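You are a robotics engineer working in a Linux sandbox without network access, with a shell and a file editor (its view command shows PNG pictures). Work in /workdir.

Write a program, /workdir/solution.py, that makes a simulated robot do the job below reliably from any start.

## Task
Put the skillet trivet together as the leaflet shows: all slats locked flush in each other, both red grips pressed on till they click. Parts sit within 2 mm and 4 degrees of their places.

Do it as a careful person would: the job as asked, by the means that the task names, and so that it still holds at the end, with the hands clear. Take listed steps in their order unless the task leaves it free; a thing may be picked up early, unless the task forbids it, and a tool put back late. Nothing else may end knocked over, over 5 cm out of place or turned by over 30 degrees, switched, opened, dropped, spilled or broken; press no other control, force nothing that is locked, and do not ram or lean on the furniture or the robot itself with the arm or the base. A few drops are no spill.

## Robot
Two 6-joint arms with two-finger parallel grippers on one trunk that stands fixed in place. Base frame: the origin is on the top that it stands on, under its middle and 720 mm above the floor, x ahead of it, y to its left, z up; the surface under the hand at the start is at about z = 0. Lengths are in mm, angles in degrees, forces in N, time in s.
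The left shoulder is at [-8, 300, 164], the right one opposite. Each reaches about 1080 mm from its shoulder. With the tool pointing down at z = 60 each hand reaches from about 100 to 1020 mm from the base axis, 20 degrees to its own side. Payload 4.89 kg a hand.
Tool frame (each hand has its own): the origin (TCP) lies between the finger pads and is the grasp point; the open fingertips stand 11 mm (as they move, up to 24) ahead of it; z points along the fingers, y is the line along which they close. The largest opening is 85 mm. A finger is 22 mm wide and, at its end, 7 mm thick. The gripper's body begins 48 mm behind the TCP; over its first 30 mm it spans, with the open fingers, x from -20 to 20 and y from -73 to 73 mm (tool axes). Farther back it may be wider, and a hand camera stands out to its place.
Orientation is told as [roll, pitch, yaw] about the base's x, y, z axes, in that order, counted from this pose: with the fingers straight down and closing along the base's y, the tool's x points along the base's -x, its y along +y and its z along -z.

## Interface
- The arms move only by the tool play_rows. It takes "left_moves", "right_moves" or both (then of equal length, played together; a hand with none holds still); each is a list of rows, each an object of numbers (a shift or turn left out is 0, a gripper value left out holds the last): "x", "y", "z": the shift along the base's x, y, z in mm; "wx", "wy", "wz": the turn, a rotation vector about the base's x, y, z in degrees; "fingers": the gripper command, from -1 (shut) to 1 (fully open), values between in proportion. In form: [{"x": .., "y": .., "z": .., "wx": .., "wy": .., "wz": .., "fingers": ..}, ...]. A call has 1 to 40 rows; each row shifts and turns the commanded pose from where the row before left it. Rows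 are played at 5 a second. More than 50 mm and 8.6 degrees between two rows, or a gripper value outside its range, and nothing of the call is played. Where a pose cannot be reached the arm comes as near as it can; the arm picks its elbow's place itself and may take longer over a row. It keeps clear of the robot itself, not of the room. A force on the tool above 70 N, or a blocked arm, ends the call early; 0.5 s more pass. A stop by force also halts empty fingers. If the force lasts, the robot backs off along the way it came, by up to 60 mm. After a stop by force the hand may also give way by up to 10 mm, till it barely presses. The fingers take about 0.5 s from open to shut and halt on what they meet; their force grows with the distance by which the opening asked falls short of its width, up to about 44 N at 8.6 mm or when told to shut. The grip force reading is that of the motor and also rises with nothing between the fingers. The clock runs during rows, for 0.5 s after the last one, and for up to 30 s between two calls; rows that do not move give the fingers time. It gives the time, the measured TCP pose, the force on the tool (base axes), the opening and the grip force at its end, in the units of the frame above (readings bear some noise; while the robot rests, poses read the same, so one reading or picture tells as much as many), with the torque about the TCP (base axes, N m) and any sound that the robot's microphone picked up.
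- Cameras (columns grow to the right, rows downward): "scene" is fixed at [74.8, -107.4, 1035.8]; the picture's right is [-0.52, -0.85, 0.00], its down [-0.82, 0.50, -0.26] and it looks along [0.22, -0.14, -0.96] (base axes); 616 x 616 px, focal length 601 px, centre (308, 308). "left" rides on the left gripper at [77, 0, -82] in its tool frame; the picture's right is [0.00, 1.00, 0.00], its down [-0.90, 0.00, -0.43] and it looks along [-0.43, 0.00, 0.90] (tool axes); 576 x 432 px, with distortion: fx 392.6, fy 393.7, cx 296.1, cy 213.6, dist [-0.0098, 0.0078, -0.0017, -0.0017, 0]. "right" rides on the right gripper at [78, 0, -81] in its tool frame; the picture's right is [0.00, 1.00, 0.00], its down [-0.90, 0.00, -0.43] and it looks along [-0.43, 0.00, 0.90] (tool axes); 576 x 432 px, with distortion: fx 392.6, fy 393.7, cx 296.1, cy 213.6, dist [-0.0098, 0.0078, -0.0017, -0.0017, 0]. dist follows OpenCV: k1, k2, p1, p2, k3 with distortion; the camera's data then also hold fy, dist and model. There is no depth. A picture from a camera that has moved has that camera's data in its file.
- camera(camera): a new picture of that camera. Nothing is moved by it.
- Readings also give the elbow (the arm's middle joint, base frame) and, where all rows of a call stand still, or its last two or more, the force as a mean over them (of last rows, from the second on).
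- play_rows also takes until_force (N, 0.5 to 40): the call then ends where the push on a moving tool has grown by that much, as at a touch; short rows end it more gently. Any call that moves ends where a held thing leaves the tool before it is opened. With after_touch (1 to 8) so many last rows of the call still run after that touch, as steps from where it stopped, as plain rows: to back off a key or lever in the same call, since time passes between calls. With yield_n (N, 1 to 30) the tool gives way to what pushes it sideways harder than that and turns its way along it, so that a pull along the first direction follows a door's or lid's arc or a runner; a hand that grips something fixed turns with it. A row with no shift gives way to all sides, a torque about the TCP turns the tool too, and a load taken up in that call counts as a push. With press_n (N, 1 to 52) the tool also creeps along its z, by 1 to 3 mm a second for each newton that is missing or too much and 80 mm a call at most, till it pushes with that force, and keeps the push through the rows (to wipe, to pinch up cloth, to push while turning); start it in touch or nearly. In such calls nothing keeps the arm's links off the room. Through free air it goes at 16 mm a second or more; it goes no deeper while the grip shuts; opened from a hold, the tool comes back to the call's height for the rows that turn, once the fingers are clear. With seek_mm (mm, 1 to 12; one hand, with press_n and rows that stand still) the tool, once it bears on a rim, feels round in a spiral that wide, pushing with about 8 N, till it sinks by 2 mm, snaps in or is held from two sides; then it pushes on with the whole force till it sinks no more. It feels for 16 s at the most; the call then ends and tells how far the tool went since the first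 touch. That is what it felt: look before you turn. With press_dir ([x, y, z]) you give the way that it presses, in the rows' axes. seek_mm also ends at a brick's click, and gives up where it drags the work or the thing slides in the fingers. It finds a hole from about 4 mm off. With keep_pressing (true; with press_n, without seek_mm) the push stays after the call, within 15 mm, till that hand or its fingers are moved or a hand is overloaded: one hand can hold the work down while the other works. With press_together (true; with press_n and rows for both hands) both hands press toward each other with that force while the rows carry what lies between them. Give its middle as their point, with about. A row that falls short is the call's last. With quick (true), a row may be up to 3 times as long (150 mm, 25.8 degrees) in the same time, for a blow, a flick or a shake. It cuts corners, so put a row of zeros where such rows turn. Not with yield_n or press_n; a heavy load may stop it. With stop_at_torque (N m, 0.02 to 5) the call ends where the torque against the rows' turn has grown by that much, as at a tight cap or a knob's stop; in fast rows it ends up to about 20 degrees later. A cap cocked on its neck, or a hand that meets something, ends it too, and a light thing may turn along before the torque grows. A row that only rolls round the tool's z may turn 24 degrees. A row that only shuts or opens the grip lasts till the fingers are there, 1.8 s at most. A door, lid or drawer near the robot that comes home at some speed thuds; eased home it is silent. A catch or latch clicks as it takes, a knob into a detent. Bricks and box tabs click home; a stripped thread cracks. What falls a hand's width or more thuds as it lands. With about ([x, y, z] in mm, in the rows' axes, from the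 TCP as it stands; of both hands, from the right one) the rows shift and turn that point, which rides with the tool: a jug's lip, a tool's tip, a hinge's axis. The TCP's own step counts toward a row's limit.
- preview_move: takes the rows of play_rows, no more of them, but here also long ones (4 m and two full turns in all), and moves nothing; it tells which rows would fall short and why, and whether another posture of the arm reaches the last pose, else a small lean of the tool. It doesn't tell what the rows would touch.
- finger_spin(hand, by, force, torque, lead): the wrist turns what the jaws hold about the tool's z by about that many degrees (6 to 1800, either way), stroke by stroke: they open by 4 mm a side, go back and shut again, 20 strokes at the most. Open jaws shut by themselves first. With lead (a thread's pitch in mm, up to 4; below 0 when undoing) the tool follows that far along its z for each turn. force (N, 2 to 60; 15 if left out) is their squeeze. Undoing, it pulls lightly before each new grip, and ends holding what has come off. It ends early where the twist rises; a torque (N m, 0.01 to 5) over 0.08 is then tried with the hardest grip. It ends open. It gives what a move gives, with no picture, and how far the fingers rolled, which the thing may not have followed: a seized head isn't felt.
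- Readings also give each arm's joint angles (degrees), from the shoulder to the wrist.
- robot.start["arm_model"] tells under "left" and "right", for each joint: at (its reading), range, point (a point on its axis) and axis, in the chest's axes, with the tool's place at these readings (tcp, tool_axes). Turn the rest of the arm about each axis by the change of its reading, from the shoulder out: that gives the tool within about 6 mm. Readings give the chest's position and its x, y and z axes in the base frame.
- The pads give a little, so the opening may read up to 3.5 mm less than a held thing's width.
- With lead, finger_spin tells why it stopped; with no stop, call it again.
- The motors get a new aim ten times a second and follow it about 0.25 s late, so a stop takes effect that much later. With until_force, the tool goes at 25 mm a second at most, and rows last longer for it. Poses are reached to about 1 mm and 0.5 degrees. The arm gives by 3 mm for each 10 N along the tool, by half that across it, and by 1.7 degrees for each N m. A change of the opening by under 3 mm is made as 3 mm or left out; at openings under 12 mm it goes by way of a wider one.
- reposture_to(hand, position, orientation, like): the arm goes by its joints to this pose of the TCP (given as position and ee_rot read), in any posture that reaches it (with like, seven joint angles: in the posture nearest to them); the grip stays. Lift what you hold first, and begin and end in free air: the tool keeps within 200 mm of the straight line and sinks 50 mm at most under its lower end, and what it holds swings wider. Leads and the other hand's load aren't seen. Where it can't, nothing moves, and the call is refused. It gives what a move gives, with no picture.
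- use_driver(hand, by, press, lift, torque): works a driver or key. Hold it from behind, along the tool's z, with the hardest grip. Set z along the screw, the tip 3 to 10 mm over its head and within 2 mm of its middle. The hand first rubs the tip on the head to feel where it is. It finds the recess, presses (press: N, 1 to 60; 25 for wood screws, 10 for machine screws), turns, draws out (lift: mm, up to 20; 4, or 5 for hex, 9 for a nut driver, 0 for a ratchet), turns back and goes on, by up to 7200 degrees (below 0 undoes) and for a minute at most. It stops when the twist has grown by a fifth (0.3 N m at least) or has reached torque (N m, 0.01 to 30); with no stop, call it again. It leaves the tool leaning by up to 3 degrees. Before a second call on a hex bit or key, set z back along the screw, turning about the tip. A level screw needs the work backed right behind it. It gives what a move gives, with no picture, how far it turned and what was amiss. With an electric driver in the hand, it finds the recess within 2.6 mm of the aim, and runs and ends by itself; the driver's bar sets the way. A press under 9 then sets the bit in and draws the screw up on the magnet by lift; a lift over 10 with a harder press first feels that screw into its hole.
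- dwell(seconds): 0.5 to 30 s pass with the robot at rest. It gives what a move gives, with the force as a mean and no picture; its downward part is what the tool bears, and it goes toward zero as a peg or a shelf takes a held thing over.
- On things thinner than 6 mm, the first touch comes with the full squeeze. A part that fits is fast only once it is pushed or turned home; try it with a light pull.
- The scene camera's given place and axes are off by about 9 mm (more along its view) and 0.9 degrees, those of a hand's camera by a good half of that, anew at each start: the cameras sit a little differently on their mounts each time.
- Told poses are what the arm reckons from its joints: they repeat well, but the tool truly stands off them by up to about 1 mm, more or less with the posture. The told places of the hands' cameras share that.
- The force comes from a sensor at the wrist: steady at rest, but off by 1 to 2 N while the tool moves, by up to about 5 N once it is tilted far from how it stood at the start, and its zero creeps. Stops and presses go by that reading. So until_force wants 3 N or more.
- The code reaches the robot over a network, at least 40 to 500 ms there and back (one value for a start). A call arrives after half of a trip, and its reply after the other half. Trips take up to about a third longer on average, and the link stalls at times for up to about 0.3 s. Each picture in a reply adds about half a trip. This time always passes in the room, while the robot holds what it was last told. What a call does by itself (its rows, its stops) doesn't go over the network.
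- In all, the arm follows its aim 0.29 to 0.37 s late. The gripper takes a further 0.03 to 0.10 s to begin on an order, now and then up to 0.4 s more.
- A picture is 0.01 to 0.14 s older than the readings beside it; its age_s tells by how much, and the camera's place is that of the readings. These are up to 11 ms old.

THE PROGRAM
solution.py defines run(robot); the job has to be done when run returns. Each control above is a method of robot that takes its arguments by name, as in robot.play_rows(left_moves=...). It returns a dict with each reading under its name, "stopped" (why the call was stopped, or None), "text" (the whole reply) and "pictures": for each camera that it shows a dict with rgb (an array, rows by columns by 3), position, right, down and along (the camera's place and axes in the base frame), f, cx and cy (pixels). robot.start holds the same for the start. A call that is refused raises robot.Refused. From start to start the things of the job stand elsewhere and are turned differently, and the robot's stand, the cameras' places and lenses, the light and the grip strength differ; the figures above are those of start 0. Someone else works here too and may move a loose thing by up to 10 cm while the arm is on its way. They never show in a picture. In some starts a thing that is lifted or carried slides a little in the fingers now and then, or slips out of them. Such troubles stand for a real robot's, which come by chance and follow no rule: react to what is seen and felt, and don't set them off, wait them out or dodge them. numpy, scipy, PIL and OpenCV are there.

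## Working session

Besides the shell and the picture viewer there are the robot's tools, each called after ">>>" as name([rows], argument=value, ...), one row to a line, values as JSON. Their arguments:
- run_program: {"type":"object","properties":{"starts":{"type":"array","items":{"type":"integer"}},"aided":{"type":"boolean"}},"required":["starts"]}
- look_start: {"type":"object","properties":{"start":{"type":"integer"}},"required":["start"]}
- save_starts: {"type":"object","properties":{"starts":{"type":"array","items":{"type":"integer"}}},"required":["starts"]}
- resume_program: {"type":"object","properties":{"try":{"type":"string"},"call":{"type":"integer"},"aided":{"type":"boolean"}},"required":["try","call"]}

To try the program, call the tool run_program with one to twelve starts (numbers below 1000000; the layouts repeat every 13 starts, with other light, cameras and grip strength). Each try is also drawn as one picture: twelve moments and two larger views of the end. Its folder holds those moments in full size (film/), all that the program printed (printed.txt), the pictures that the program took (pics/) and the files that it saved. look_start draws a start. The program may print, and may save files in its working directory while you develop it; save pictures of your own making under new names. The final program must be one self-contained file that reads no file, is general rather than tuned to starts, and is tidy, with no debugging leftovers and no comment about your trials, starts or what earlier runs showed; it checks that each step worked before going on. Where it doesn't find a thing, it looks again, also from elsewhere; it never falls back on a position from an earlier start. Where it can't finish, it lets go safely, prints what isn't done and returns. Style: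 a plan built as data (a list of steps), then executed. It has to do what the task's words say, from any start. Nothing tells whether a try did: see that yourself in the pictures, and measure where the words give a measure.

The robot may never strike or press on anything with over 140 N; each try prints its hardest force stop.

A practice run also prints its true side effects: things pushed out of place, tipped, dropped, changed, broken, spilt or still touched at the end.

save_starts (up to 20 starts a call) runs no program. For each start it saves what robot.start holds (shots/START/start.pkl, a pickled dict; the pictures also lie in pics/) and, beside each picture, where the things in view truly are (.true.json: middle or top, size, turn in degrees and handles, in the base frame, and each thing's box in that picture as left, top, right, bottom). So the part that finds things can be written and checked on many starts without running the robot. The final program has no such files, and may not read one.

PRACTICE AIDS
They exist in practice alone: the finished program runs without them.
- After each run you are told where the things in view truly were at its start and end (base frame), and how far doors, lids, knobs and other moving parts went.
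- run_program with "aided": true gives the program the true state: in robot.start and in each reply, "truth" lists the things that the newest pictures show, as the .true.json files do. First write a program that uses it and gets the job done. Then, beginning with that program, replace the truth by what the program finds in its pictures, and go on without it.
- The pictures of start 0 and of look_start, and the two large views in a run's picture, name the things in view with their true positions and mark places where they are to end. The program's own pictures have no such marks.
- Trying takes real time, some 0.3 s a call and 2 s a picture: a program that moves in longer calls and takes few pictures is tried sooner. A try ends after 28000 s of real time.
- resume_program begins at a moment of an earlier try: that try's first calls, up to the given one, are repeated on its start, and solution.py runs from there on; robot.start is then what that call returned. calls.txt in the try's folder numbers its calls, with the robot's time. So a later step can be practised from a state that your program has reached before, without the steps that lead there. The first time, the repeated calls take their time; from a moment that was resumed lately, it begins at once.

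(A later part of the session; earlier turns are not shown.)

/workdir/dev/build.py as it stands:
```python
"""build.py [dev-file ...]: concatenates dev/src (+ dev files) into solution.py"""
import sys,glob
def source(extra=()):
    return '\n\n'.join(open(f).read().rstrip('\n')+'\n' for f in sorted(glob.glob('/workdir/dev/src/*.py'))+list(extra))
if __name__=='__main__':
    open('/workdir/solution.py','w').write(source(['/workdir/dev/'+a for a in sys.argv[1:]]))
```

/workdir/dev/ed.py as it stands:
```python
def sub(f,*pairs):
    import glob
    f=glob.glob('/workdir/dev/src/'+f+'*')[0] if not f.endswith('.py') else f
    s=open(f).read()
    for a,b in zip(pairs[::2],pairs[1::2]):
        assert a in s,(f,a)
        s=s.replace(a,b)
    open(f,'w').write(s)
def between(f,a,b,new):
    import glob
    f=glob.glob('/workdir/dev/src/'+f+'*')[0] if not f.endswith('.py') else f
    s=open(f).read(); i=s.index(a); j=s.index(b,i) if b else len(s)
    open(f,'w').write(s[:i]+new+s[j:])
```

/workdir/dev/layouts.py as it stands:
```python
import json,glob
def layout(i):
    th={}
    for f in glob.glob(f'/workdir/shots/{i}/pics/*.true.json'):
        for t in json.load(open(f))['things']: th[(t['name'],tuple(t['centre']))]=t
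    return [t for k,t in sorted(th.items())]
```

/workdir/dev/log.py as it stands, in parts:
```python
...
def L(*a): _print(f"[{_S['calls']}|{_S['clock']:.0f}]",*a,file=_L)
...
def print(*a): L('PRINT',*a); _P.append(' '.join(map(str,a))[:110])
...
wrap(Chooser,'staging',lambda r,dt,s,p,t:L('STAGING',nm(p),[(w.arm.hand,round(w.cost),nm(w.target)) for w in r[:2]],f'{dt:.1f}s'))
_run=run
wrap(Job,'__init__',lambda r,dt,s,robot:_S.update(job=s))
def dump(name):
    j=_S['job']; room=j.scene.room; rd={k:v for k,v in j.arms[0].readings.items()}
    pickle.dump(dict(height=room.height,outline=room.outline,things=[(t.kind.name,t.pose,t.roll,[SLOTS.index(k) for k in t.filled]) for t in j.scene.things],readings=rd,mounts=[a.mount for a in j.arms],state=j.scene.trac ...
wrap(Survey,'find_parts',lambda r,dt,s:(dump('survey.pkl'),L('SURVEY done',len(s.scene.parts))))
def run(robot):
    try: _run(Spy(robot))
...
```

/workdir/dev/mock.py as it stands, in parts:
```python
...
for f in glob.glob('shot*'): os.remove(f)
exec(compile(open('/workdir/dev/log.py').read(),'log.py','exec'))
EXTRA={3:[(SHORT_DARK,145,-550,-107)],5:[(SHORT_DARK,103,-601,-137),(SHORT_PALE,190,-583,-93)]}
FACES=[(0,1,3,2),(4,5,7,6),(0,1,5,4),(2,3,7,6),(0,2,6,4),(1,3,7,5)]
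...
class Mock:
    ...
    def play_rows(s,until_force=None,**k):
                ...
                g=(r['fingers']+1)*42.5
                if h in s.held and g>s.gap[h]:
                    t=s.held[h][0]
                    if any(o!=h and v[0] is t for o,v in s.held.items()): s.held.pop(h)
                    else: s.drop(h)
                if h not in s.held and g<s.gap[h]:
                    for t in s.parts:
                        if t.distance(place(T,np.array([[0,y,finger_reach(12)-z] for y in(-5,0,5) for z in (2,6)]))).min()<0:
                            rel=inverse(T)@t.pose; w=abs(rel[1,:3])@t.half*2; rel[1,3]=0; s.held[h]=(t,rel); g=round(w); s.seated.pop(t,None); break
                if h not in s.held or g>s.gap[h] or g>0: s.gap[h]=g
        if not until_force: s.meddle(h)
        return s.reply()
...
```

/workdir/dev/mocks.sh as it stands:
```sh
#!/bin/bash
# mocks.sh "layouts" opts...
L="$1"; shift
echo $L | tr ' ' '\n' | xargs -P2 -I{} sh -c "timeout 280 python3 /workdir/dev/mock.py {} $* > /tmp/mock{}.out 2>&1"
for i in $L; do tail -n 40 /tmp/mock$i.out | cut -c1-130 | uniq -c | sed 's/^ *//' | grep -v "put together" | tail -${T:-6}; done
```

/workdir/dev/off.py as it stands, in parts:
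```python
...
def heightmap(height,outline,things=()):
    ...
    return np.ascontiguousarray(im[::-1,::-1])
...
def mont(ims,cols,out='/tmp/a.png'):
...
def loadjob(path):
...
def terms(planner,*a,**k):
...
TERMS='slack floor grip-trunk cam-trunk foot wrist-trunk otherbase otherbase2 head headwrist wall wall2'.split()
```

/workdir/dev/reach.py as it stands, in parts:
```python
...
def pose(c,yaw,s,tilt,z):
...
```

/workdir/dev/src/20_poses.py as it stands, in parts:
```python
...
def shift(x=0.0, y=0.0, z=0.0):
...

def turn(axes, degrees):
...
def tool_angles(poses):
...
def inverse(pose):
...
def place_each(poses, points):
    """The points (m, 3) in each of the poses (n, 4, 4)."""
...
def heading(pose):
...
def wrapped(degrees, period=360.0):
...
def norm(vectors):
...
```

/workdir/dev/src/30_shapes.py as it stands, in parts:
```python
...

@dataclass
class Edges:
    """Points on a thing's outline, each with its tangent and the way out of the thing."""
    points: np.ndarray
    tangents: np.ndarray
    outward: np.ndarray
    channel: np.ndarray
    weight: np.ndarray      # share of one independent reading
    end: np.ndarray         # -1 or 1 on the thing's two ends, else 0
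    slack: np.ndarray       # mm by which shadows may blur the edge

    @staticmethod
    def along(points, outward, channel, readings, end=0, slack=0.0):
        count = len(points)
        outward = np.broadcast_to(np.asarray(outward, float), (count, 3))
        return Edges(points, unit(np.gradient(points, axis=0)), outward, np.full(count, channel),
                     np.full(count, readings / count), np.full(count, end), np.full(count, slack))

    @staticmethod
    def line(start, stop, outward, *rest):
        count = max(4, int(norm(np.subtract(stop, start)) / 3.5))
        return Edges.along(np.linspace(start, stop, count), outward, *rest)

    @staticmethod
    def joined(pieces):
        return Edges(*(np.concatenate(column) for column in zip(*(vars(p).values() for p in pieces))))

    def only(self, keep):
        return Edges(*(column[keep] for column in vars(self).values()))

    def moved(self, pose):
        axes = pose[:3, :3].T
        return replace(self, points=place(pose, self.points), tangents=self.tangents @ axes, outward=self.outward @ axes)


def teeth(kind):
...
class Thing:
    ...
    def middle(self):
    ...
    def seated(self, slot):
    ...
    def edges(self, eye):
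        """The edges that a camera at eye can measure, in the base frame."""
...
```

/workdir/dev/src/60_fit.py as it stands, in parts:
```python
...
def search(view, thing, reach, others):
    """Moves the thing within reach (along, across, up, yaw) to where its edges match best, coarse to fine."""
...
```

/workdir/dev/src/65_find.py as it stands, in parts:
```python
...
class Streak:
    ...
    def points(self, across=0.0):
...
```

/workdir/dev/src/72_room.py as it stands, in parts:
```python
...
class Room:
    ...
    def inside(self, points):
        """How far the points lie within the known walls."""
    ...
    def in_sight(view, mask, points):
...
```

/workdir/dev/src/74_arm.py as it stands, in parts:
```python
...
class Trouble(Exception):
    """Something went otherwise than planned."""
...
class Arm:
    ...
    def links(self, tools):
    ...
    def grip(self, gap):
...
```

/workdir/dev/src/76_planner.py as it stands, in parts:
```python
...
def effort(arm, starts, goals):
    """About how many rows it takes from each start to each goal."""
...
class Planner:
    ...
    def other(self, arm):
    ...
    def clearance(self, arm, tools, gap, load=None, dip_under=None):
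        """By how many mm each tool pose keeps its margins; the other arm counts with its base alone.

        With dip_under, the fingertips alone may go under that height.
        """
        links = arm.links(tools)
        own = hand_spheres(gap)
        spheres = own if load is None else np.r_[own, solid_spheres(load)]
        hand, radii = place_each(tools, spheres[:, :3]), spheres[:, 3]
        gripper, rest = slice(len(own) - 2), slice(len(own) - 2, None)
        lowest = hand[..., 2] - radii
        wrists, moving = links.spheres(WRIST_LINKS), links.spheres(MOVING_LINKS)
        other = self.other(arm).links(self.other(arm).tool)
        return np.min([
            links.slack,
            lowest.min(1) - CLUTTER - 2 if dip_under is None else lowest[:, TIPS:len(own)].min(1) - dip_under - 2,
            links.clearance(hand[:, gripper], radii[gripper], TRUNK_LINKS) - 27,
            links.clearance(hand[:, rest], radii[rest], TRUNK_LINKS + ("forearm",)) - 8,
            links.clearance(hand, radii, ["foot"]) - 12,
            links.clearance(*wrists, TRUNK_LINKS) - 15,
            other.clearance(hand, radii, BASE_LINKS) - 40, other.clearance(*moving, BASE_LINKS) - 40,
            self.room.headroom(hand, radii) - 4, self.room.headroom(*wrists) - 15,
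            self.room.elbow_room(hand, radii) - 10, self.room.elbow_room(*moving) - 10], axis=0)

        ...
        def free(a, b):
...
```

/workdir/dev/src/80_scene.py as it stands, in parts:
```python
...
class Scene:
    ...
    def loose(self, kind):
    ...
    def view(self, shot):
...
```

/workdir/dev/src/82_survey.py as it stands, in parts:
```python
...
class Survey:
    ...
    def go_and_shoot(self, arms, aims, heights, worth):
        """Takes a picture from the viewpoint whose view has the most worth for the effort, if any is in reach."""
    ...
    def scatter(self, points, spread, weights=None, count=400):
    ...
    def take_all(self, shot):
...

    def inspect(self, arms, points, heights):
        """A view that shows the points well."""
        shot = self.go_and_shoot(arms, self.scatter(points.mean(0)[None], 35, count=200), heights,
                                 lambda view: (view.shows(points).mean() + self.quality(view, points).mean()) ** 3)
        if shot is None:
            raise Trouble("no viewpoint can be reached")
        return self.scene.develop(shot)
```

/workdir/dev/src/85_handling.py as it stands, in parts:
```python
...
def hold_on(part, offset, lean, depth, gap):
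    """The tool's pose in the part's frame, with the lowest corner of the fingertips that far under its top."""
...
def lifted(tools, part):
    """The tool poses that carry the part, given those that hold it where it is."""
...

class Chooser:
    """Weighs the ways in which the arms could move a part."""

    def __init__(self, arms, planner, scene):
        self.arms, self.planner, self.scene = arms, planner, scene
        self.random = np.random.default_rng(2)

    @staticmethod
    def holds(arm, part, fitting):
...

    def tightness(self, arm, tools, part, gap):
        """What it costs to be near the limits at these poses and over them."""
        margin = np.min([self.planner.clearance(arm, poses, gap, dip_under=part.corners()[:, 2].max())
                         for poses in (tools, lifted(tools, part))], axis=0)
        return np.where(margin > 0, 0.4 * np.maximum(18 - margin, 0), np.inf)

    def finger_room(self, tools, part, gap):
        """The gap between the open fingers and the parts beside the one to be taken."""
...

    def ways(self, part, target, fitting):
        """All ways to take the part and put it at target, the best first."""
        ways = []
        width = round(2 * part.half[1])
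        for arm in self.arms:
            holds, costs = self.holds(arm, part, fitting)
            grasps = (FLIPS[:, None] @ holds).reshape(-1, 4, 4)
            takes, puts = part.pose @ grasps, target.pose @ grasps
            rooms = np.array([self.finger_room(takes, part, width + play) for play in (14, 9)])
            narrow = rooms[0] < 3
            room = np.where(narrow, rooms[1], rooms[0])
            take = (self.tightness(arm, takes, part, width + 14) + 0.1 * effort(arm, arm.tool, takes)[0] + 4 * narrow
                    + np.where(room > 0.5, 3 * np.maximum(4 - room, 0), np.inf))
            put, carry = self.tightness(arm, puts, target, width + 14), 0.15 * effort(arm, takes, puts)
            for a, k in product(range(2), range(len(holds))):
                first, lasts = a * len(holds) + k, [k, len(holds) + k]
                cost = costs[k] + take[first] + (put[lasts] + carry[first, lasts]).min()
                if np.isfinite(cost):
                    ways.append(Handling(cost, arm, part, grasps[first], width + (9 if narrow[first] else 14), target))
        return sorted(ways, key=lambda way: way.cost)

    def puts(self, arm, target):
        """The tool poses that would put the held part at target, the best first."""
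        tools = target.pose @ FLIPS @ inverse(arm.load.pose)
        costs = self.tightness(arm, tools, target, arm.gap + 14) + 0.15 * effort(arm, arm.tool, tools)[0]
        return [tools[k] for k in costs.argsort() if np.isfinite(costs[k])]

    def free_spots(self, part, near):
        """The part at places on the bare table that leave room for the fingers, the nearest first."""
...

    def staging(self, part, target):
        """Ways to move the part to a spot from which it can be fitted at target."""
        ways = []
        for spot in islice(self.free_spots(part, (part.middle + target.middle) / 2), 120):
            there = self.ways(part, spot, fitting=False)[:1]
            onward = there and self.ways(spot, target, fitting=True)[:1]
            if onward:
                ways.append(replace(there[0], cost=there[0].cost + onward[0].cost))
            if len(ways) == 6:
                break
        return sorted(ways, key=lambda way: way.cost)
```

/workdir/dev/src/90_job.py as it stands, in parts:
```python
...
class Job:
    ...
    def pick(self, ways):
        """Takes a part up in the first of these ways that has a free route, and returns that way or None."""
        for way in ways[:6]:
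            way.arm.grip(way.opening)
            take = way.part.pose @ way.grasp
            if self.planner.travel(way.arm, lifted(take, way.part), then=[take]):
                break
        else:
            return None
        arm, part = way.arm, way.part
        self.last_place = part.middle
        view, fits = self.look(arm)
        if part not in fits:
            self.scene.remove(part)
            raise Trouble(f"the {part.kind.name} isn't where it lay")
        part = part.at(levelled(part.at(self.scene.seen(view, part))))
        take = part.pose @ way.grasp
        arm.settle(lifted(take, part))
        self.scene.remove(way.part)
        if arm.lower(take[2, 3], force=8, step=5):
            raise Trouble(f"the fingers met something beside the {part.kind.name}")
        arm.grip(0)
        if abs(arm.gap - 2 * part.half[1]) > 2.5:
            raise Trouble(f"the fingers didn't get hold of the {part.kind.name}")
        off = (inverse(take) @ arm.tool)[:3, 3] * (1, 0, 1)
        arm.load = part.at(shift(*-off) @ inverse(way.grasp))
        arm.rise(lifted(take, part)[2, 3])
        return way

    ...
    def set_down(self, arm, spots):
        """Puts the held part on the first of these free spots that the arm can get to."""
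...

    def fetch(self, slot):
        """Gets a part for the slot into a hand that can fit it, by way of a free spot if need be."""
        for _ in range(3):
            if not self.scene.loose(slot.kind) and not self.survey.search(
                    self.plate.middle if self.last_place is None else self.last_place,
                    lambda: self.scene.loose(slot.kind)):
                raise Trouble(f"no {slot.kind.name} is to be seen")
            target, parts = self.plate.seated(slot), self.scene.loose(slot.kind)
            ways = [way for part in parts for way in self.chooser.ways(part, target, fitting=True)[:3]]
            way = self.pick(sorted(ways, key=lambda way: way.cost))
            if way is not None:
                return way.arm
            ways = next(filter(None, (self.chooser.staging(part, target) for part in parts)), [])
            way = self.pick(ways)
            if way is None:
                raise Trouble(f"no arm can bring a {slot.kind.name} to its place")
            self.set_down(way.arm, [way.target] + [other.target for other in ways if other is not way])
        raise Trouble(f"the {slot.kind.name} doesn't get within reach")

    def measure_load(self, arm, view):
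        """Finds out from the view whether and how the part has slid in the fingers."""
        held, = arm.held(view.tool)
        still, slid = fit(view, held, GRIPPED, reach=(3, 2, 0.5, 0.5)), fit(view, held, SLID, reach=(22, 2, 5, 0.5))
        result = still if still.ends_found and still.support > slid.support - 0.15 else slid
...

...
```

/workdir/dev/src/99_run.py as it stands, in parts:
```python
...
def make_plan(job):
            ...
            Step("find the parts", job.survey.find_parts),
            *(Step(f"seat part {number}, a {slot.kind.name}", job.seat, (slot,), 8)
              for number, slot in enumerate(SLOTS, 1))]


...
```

```bash
cd /workdir && cat > /tmp/t.py <<'E'
exec(open('/workdir/dev/off.py').read())
print(TERMS)
for lay,xy in ((2,(192,-432)),(3,(90,-672)),(5,(103,-601)),(6,(53,-571)),(8,(552,-532)),(10,(199,-445)),(0,(450,-590))):
    j=loadjob(f'/tmp/mock{lay}/end.pkl' if lay not in (5,6) else f'/tmp/mock{lay}/survey.pkl'); p=min(j.scene.parts,key=lambda p:norm(p.middle[:2]-xy)); print('==',lay,p.kind.name,p.middle,heading(p.pose))
    for arm in j.arms:
        holds,costs=j.chooser.holds(arm,p,False); g=(FLIPS[:,None]@holds).reshape(-1,4,4); T=p.pose@g
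        t=np.minimum(terms(j.planner,arm,T,26,dip_under=22),terms(j.planner,arm,lifted(T,p),26,dip_under=22)); m=t.min(1)
        for k in m.argsort()[::-1][:3]:
            print(arm.hand[0],np.r_[T[k,:3,3],tool_angles(T[k])].round(),{TERMS[i]:round(t[k,i]) for i in t[k].argsort()[:3]},arm.links(T[k]).angles[0].round() if t[k,0]<3 else '')
E
OMP_NUM_THREADS=1 python3 /tmp/t.py
```

```text
['slack', 'floor', 'grip-trunk', 'cam-trunk', 'foot', 'wrist-trunk', 'otherbase', 'otherbase2', 'head', 'headwrist', 'wall', 'wall2']
== 2 long dark slat [ 192.41 -431.68   11.  ] 98.97029731988894
l [ 176. -327.   29.    0.   45.   99.] {'slack': -1, 'otherbase': 0, 'floor': 4} [ 68.  44. 105. 194.  81. 171.]
l [ 176. -329.   30.   -0.  -38.  -81.] {'otherbase': -2, 'floor': 0, 'wall2': 51} 
l [ 176. -329.   30.    0.   38.   99.] {'otherbase': -2, 'slack': 0, 'floor': 7} [ 68.  42. 102. 182.  82. 170.]
r [ 194. -442.   31.   -0.  -30.   99.] {'grip-trunk': -38, 'wall2': -34, 'wall': -10} [-83. -37. 160.  93.  91. 178.]
r [ 198. -467.   31.   -0.  -15.   99.] {'grip-trunk': -39, 'wall': -20, 'slack': -8} [-83. -54. 162.  94.  91. 178.]
r [ 202. -492.   29.    0.    0.   99.] {'grip-trunk': -42, 'wall2': -37, 'wrist-trunk': -28} [-84. -72. 166.  93.  90. 177.]
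== 3 short pale slat [  90.41 -672.51   11.  ] -4.014688258867972
l [ 163. -678.   30.    0.  -38.  176.] {'slack': -14, 'head': -13, 'wall2': -9} [  70.   85.    0.   68.   56. -119.]
l [ 165. -678.   29.    0.   45.   -4.] {'slack': -14, 'head': -11, 'wall2': -1} [69. 86.  0. 63. 50. 57.]
l [ 163. -678.   30.    0.   38.   -4.] {'slack': -14, 'head': -13, 'wall2': -9} [70. 85.  0. 68. 56. 61.]
r [  51. -670.   29.    0.    0.  176.] {'head': -10, 'wall': -6, 'slack': -2} [-125.  -21.  159.  138.   90.   59.]
r [  36. -669.   31.    0.  -15.  176.] {'head': -10, 'headwrist': -4, 'wall': -4} [-113.  -15.  159.  149.  104.   70.]
r [  85. -672.   31.    0.   15.  176.] {'head': -11, 'wall2': -2, 'slack': -1} [-131.  -23.  158.  125.   78.   52.]
== 5 short dark slat [ 103.37 -600.76   11.  ] 42.97495566815461
l [ 155. -553.   31.    0.  -30. -137.] {'otherbase': -12, 'wall2': 4, 'slack': 4} 
l [ 155. -553.   31.   -0.   30.   43.] {'otherbase': -12, 'wall2': 4, 'slack': 4} 
l [ 156. -551.   30.   -0.   38.   43.] {'otherbase': -13, 'floor': 7, 'slack': 15} 
r [ 100. -604.   31.    0.  -15.   43.] {'slack': -2, 'wall': 6, 'floor': 11} [-128.  -33.  159.  111.   88. -171.]
r [ 125. -580.   31.    0.  -30.   43.] {'slack': -3, 'wall2': 1, 'grip-trunk': 7} [-129.  -24.  156.  102.   86. -173.]
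r [ 114. -591.   31.    0.  -15.   43.] {'slack': -3, 'grip-trunk': 3, 'wrist-trunk': 10} [-127.  -38.  160.  107.   87. -170.]
== 6 short dark slat [  53.57 -570.83   11.  ] 32.0050564153921
l [ 117. -531.   29.   -0.  -45. -148.] {'otherbase': -43, 'floor': -16, 'wall2': 20} 
l [ 117. -531.   29.    0.   45.   32.] {'otherbase': -43, 'floor': 4, 'wall2': 20} 
l [ 115. -532.   30.    0.   38.   32.] {'otherbase': -43, 'floor': 7, 'wall2': 9} 
r [  32. -584.   31.   -0.  -15.   32.] {'wall': -13, 'slack': -7, 'grip-trunk': 2} [-151.  -38.  160.  107.   91.  177.]
r [  62. -566.   31.   -0.  -30.   32.] {'wall2': -17, 'slack': -8, 'grip-trunk': -7} [-151.  -28.  157.   99.   91.  178.]
r [  49. -574.   31.   -0.  -15.   32.] {'grip-trunk': -19, 'slack': -6, 'wrist-trunk': 1} [-152.  -46.  162.  101.   91.  176.]
== 8 long dark slat [ 552.46 -531.78   11.  ] -22.018389058631502
l [ 454. -492.   29.    0.   45.  158.] {'head': -7, 'floor': 4, 'slack': 16} 
l [ 456. -493.   30.    0.   38.  158.] {'head': -8, 'floor': 7, 'slack': 10} 
l [ 456. -493.   30.   -0.  -38.  -22.] {'head': -8, 'floor': 0, 'slack': 10} 
r [ 454. -492.   29.    0.   45.  158.] {'head': -7, 'slack': -7, 'wrist-trunk': -3} [-37.  39. 163. 246.  80. 170.]
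r [ 456. -493.   30.    0.   38.  158.] {'head': -8, 'slack': -4, 'floor': 7} [-35.  24. 161. 222.  82. 170.]
r [ 456. -493.   30.   -0.  -38.  -22.] {'head': -8, 'slack': -4, 'floor': 0} [-35.  24. 161. 222.  82. -10.]
== 10 short pale slat [ 199.37 -444.93   11.  ] 90.24758187182873
l [ 199. -371.   29.    0.   45.   90.] {'otherbase': -7, 'floor': 4, 'slack': 8} 
l [ 199. -372.   30.   -0.  -38.  -90.] {'otherbase': -9, 'floor': 0, 'wall2': 53} 
l [ 199. -372.   30.    0.   38.   90.] {'otherbase': -9, 'floor': 7, 'slack': 9} 
r [ 199. -440.   31.    0.   15.   90.] {'grip-trunk': -53, 'wrist-trunk': -43, 'wall2': -37} [ -50.  -90.  168.   90.  100. -141.]
r [ 199. -450.   31.    0.  -15.   90.] {'grip-trunk': -63, 'wall': -52, 'wall2': -33} [ -87.  -65.  163.   83.   89. -177.]
r [ 199. -440.   31.   -0.  -15.  -90.] {'cam-trunk': -64, 'grip-trunk': -53, 'wrist-trunk': -43} [-50. -90. 168.  90. 100.  39.]
== 0 red grip [ 509.91 -589.12   10.  ] 90.01810277232693
l [ 510. -620.   30.    0.   15.  -90.] {'slack': -14, 'headwrist': -13, 'wall2': -13} [ 61.  84.   0.  70.  97. -28.]
l [ 510. -612.   30.    0.   15.  -90.] {'slack': -14, 'headwrist': -11, 'wall2': -5} [ 61.  83.   0.  70.  97. -28.]
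l [ 510. -603.   30.    0.   15.  -90.] {'headwrist': -19, 'slack': -14, 'wall2': 4} [ 61.  83.   0.  70.  97. -28.]
r [ 510. -610.   30.    0.   15.   90.] {'floor': 11, 'wall': 25, 'slack': 29} 
r [ 510. -601.   30.    0.   15.   90.] {'floor': 11, 'slack': 29, 'wall': 34} 
r [ 510. -584.   30.    0.   15.   90.] {'floor': 11, 'slack': 28, 'headwrist': 29} 
```

```bash
cd /workdir && cat > /tmp/t.py <<'E'
exec(open('/workdir/dev/off.py').read())
ims=[]
for p in sys.argv[1:]:
    j=loadjob(p); ims.append(heightmap(j.scene.room.height,j.scene.room.outline,j.scene.things))
mont(ims,3)
E
cp /tmp/t.py dev/hm.py; OMP_NUM_THREADS=1 python3 dev/hm.py runs/008_start0/survey.pkl runs/010_start7/end.pkl runs/010_start4/end.pkl /tmp/mock8/end.pkl /tmp/mock3/end.pkl /tmp/mock0/end.pkl
```

```text
Traceback (most recent call last):
  File "/workdir/dev/hm.py", line 4, in <module>
    j=loadjob(p); ims.append(heightmap(j.scene.room.height,j.scene.room.outline,j.scene.things))
  File "<string>", line 60, in loadjob
ValueError: not enough values to unpack (expected 4, got 3)
```

View /tmp/a.png

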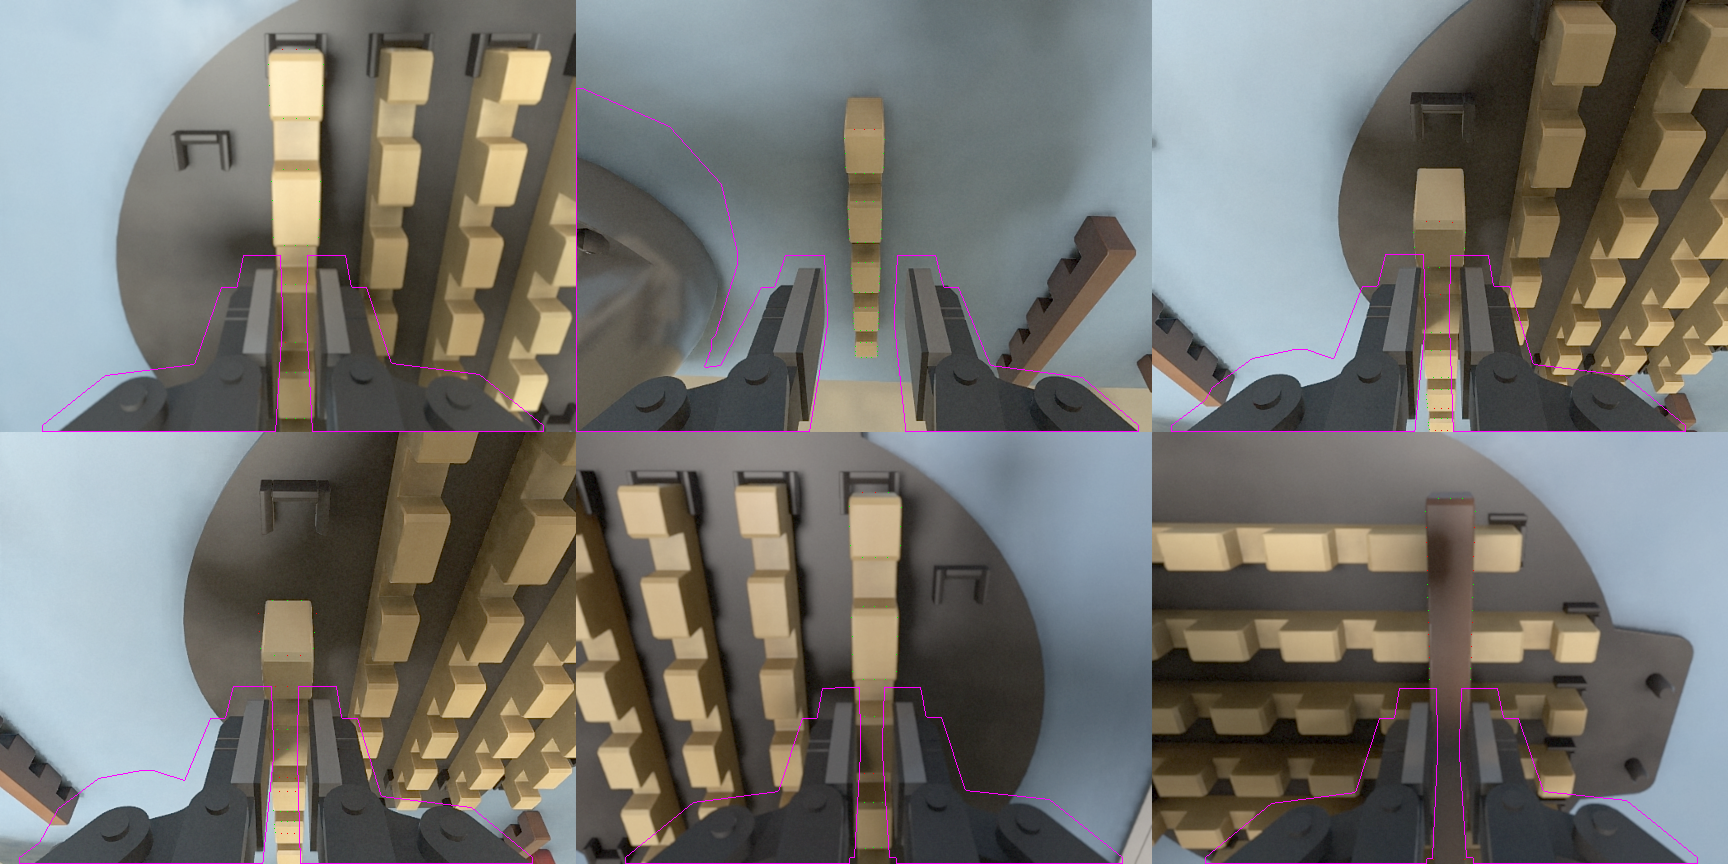

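```bash
cd /workdir && cat > /tmp/e.py <<'E'
exec(open('/workdir/dev/ed.py').read())
sub('76','other.clearance(hand, radii, BASE_LINKS) - 40, other.clearance(*moving, BASE_LINKS) - 40,',
'other.clearance(hand, radii, BASE_LINKS) - 12, other.clearance(*moving, BASE_LINKS) - 35,')
between('85','@dataclass\nclass Handling','class Chooser','''def tipped(part, degrees):
    """The pose, in its own frame, of the part tipped over one of its lower edges."""
    angle = np.radians(abs(degrees))
    return shift(z=part.half[2] * (np.cos(angle) - 1) + part.half[1] * np.sin(angle)) @ turn("x", degrees)


@dataclass
class Handling:
    """One way to take a part and to put it somewhere."""
    cost: float
    arm: Arm
    part: Thing
    grasp: np.ndarray       # the tool's pose in the part's frame
    tip: np.ndarray         # how the shutting fingers tip the part, where they have to come aslant
    opening: int
    target: Thing

    def take(self, pose):
        """The tool pose that takes the part, if that lies at pose."""
        return pose @ self.tip @ self.grasp


''')
between('85','    @staticmethod\n    def holds','    def tightness','''    @staticmethod
    def holds(arm, part, fitting):
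        """Holds, with the angles by which they tip the part, and their costs.

        For fitting, the camera has to show the part's end.
        """
        half = part.half[0]
        if fitting:
            offsets = [x for x in np.arange(-2, 3) * (20 if part.kind == GRIP else PITCH) if abs(x) < half - 5]
            choices = product(offsets, (0, 10, -10, 20, -20), [0])
        else:
            choices = product(np.linspace(14 - half, half - 14, 7), (0, 15, -15, 30, -30, 42, -42), (0, 22, -22))
        offsets, leans, tips = np.array(list(choices)).T
        depths = np.where(tips, 12, FITTING_DEPTH[part.kind.colour] if fitting else 2 * part.half[2] - 4.5)
        holds = np.array([hold_on(part, *choice, 2 * part.half[1]) for choice in zip(offsets, leans, depths)])
        end = np.array([-half, 0, part.half[2]])
        cameras = holds @ arm.mount
        sight = place_each(inverse(cameras), end[None])[:, 0]
        costs = (0.3 * np.abs(leans) + 0.6 * np.abs(tips) + 0.04 * np.abs(offsets)
                 + 0.08 * np.abs(cameras[:, 0, 3] - end[0]) + 15 * (offsets + half < 45))
        keep = (np.abs(sight[:, 1]) < 0.49 * sight[:, 2]) & (offsets + half > 30) | (not fitting)
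        return holds[keep], tips[keep], costs[keep]

''')
between('85','    def ways','    def puts','''    def takes(self, part, fitting):
        """All ways to take the part, the best first."""
        ways = []
        width = round(2 * part.half[1])
        for arm in self.arms:
            holds, tips, costs = self.holds(arm, part, fitting)
            grasps = (FLIPS[:, None] @ holds).reshape(-1, 4, 4)
            tips = np.tile([tipped(part, degrees) for degrees in tips], (2, 1, 1))
            tools = part.pose @ tips @ grasps
            wide, narrow = (self.finger_room(tools, part, width + play) for play in (14, 9))
            tight = (wide < 3) & (tips[:, 2, 2] > 0.99)
            room = np.where(tight, narrow, wide)
            costs = (np.tile(costs, 2) + self.tightness(arm, tools, part, width + 14) + 4 * tight
                     + 0.1 * effort(arm, arm.tool, tools)[0] + np.where(room > 0.5, 3 * np.maximum(4 - room, 0), np.inf))
            ways += [Handling(costs[k], arm, part, grasps[k], tips[k], width + (9 if tight[k] else 14), part)
                     for k in np.flatnonzero(np.isfinite(costs))]
        return sorted(ways, key=lambda way: way.cost)

    def onward(self, takes, target):
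        """Those of the takes with which the part can be put at target, the best first."""
        ways = []
        for arm in self.arms:
            own = [way for way in takes if way.arm is arm]
            if not own:
                continue
            starts = np.array([way.take(way.part.pose) for way in own])
            puts = target.pose @ FLIPS[:, None] @ np.array([way.grasp for way in own])
            costs = np.min([self.tightness(arm, tools, target, own[0].opening)
                            + 0.15 * np.diag(effort(arm, starts, tools)) for tools in puts], axis=0)
            ways += [replace(way, cost=way.cost + cost, target=target) for way, cost in zip(own, costs) if cost < np.inf]
        return sorted(ways, key=lambda way: way.cost)

    def fittings(self, part, target):
        return self.onward(self.takes(part, fitting=True), target)

''')
between('85','    def staging',None,'''    def staging(self, part, target):
        """Ways to move the part to a spot from which it can be fitted at target, the best first."""
        takes = self.takes(part, fitting=False)
        takes = [way for arm in self.arms for way in [way for way in takes if way.arm is arm][:12]]
        ways, spots = [], 0
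        for spot in islice(self.free_spots(part, (part.middle + 2 * target.middle) / 3), 150 * bool(takes)):
            there = self.onward(takes, spot)
            then = there and self.fittings(spot, target)
            if then:
                ways += [replace(way, cost=way.cost + 2 * then[0].cost - 0.5 * min(len(then), 10)) for way in there]
                spots += 1
            if spots == 10:
                break
        return sorted(ways, key=lambda way: way.cost)
''')
sub('85','''    def puts(self''','''    @staticmethod
    def varied(ways, count):
        """The best few ways for each arm and part, each with another hold."""
        groups = {}
        for way in ways:
            group = groups.setdefault((way.arm, way.part), [])
            if len(group) < count and not any(np.allclose(way.take(np.eye(4)), other.take(np.eye(4))) for other in group):
                group.append(way)
        return sorted(sum(groups.values(), []), key=lambda way: way.cost)

    def puts(self''')
sub('90','''        for way in ways[:6]:
            way.arm.grip(way.opening)
            take = way.part.pose @ way.grasp
''','''        for way in self.chooser.varied(ways, 4):
            way.arm.grip(way.opening)
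            take = way.take(way.part.pose)
''','        take = part.pose @ way.grasp\n','        take = way.take(part.pose)\n')
between('90','    def fetch','    def measure_load','''    def stage(self, part, target):
        """Moves the part to a spot from which it can be fitted at target, and tells whether there was a way."""
        ways = self.chooser.staging(part, target)
        way = self.pick(ways)
        if way is not None:
            self.set_down(way.arm, dict.fromkeys(other.target for other in [way] + ways))
        return way is not None

    def fetch(self, slot):
        """Gets a part for the slot into a hand that can fit it, by way of a free spot if need be."""
        for _ in range(3):
            if not self.scene.loose(slot.kind) and not self.survey.search(
                    self.plate.middle if self.last_place is None else self.last_place,
                    lambda: self.scene.loose(slot.kind)):
                raise Trouble(f"no {slot.kind.name} is to be seen")
            target, parts = self.plate.seated(slot), self.scene.loose(slot.kind)
            way = self.pick(sorted((way for part in parts for way in self.chooser.fittings(part, target)),
                                   key=lambda way: way.cost))
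            if way is not None:
                return way.arm
            if not any(self.stage(part, target) for part in parts):
                self.survey.look_round(parts[0].middle)
        raise Trouble(f"no arm can bring a {slot.kind.name} to its place")

''')
sub('82','''    def inspect''','''    def look_round(self, centre):
        """Looks through the space round centre that isn't yet known to be free."""
        for _ in range(2):
            near = norm(self.room.ground - centre * (1, 1, 0)) < 230
            unknown = self.room.voxels[near][::3, 4::4][(self.room.voxels[near][..., 2] < self.room.height[near, None])[::3, 4::4]]
            shot = len(unknown) and self.go_and_shoot(
                self.arms, self.scatter(centre[None], 130), (SAFE_HEIGHT,), lambda view: self.would_free(view, unknown))
            if shot:
                self.take_all(shot)

    def would_free(self, view, points):
        """How many of the points the view would show before what may be the table."""
        behind = view.eye + (points - view.eye) * (view.eye[2] / (view.eye[2] - points[:, 2:]))
        return (self.room.in_sight(view, view.clear, points) & (self.room.inside(behind) > 0)).sum()

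    def inspect''')
sub('/workdir/dev/log.py',"_run=run\n","""_run=run
_attempt=attempt
def attempt(job,step,refused):
    L('STEP',step.name); ok=_attempt(job,step,refused)
    if not ok and step.name.startswith('seat') and not any(a.load for a in job.arms) and _S.setdefault('skips',0)<2: _S['skips']+=1; print('SKIPPED',step.name); return True
    return ok
""")
sub('99','job.seat, (slot,), 8)','job.seat, (slot,), 5)')
sub('/workdir/dev/mock.py',"(SHORT_PALE,190,-583,-93)]}","(SHORT_PALE,190,-583,-93)],7:[(LONG_DARK,63,-156,92)]}")
E
python3 /tmp/e.py; T=3 dev/mocks.sh "2 3 10 8"
```

```text
1 RESULT 2 seated 13 clock 608 moved 0
1 RESULT 3 seated 13 clock 654 moved 0
1 RESULT 10 seated 12 clock 687 moved 0
1 17 troubles; ['seat part 14, a red grip: no arm can bring a red grip to its place', 'Not done: seat part 14, a red grip'] 106 shot
1 RESULT 8 seated 11 clock 765 moved 0
```

```bash
cd /workdir && for i in 2 3 10 8; do echo == $i; grep -E "PRINT|STAGING" /tmp/mock$i/log.txt | cut -c1-130 | cut -d']' -f2- | uniq -c | head -9; done; OMP_NUM_THREADS=1 python3 dev/hm.py runs/010_start7/end.pkl runs/010_start4/end.pkl /tmp/mock8/end.pkl /tmp/mock3/end.pkl /tmp/mock2/end.pkl /tmp/mock10/end.pkl
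```

```text
== 2
      1  STAGING lds(192.4,-431.7,11.0)@99.0 [('left', 30, 'lds(244.7,-309.3,11.0)@171.6'), ('left', 30, 'lds(148.0,-233.7,11.0)@
      1  STAGING lds(192.2,-431.8,11.0)@98.9 [('left', 31, 'lds(129.5,-265.5,11.0)@122.4'), ('left', 31, 'lds(162.3,-297.4,11.0)@
      1  PRINT seat part 10, a long dark slat: the fingers didn't get hold of the long dark slat
      1  STAGING lds(192.1,-432.1,11.0)@99.0 [('left', 31, 'lds(308.0,-319.5,11.0)@170.0'), ('left', 31, 'lds(315.3,-318.0,11.0)@
      1  STAGING lds(191.8,-432.1,11.0)@99.0 [('left', 28, 'lds(124.2,-146.5,11.0)@-103.4'), ('left', 29, 'lds(124.2,-146.5,11.0)
      1  PRINT seat part 10, a long dark slat: the fingers didn't get hold of the long dark slat
      1  STAGING lds(191.8,-431.7,11.0)@99.0 [('left', 27, 'lds(321.6,-319.8,11.0)@2.9'), ('left', 27, 'lds(295.0,-337.2,11.0)@17
      1  PRINT seat part 10, a long dark slat: the fingers didn't get hold of the long dark slat
      1  STAGING lds(191.3,-431.8,11.0)@99.0 [('left', 28, 'lds(108.4,-195.5,11.0)@-119.2'), ('left', 28, 'lds(378.3,-340.0,11.0)
== 3
      1  STAGING sps(90.4,-672.5,11.0)@-4.0 [('right', 57, 'sps(489.1,-631.2,11.0)@-65.9'), ('right', 61, 'sps(482.4,-596.3,11.0)
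      1  STAGING sps(90.3,-672.8,11.0)@-4.1 [('right', 60, 'sps(522.4,-632.1,11.0)@-164.7'), ('right', 63, 'sps(491.6,-641.6,11.0
      1  PRINT seat part 6, a short pale slat: the fingers didn't get hold of the short pale slat
      1  STAGING sps(90.3,-672.7,11.0)@-3.9 [('right', 52, 'sps(311.8,-38.9,11.0)@110.0'), ('right', 53, 'sps(372.7,-26.8,11.0)@7
      1  PRINT seat part 6, a short pale slat: the fingers didn't get hold of the short pale slat
      1  STAGING sps(90.2,-673.5,11.0)@-4.0 [('right', 52, 'sps(360.1,-54.2,11.0)@-77.6'), ('right', 56, 'sps(512.2,-634.8,11.0)@
      1  PRINT seat part 6, a short pale slat: the fingers didn't get hold of the short pale slat
      1  STAGING sps(90.0,-675.0,11.0)@-4.1 [('right', 52, 'sps(314.8,-37.7,11.0)@92.6'), ('right', 52, 'sps(308.5,-28.0,11.0)@-8
      1  PRINT seat part 6, a short pale slat: the fingers didn't get hold of the short pale slat
== 10
      1  STAGING sps(199.3,-444.8,11.0)@90.2 [('left', 25, 'sps(155.6,-129.5,11.0)@73.6'), ('left', 25, 'sps(149.8,-148.4,11.0)@7
      1  STAGING sps(199.4,-444.7,11.0)@90.1 [('left', 22, 'sps(173.7,-105.4,11.0)@90.6'), ('left', 22, 'sps(156.2,-162.7,11.0)@1
      1  STAGING sps(199.4,-444.7,11.0)@90.1 [('left', 22, 'sps(170.6,-268.2,11.0)@-80.9'), ('left', 23, 'sps(140.2,-194.4,11.0)@
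      1  PRINT seat part 6, a short pale slat: no arm can bring a short pale slat to its place
      1  STAGING sps(199.3,-444.7,11.0)@90.1 [('left', 21, 'sps(166.4,-139.9,11.0)@89.9'), ('left', 22, 'sps(154.4,-260.6,11.0)@-
      1  PRINT seat part 6, a short pale slat: the fingers didn't get hold of the short pale slat
      1  STAGING sps(198.8,-444.7,11.0)@90.0 [('left', 22, 'sps(151.3,-166.6,11.0)@85.6'), ('left', 22, 'sps(123.7,-210.8,11.0)@6
      1  PRINT seat part 6, a short pale slat: the fingers didn't get hold of the short pale slat
      1  STAGING sps(198.4,-444.7,11.0)@90.1 [('left', 21, 'sps(147.9,-174.1,11.0)@74.4'), ('left', 22, 'sps(138.4,-198.4,11.0)@8
== 8
      1  STAGING sps(125.5,-587.4,11.0)@-18.0 [('right', 31, 'sps(271.3,-88.8,11.0)@126.2'), ('right', 31, 'sps(271.3,-88.8,11.0)
      1  PRINT seat part 9, a long dark slat: the long dark slat isn't where it lay
      1  STAGING lds(551.8,-532.0,11.0)@-21.9 [('right', 29, 'lds(323.3,-86.7,11.0)@147.4'), ('right', 30, 'lds(323.3,-86.7,11.0)
      1  PRINT seat part 9, a long dark slat: the fingers didn't get hold of the long dark slat
      1  STAGING lds(551.9,-531.1,11.0)@-21.9 [('right', 28, 'lds(297.1,-87.8,11.0)@-31.5'), ('right', 29, 'lds(297.1,-87.8,11.0)
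      1  PRINT seat part 9, a long dark slat: the fingers didn't get hold of the long dark slat
      1  STAGING lds(552.5,-530.3,11.0)@-21.8 [('right', 60, 'lds(422.1,-613.9,11.0)@-83.4'), ('right', 61, 'lds(422.1,-613.9,11.
      1  PRINT seat part 9, a long dark slat: the fingers didn't get hold of the long dark slat
      1  STAGING lds(552.5,-529.8,11.0)@-21.8 [('right', 28, 'lds(286.7,-88.7,11.0)@-25.8'), ('right', 30, 'lds(286.7,-88.7,11.0)
```

View /tmp/a.png

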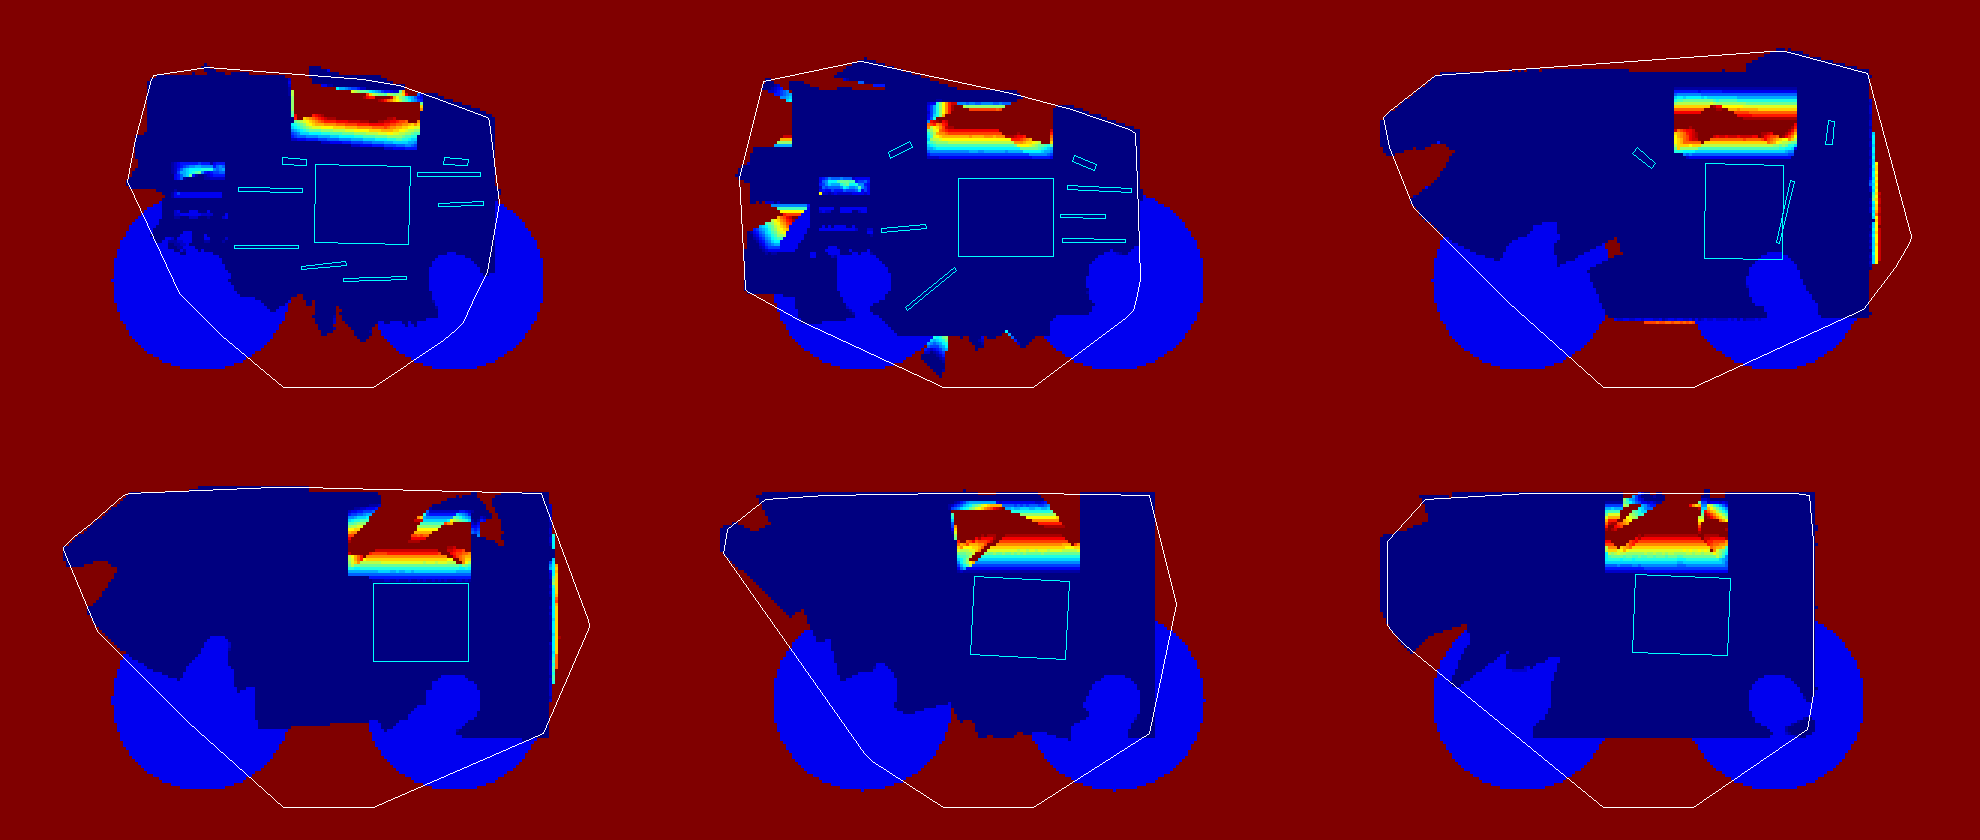

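```bash
cd /workdir && cat > /tmp/e.py <<'E'
exec(open('/workdir/dev/ed.py').read())
sub('/workdir/dev/mock.py',"rel=inverse(T)@t.pose; w=","rel=inverse(T)@t.pose; rel=rel@turn('x',wrapped(np.degrees(np.arctan2(rel[1,2],rel[1,1])),90)); w=")
E
python3 /tmp/e.py; T=3 dev/mocks.sh "2 3"; python3 dev/build.py log.py
```

```text
1 RESULT 2 seated 14 clock 596 moved 0
1 RESULT 3 seated 14 clock 577 moved 0
```

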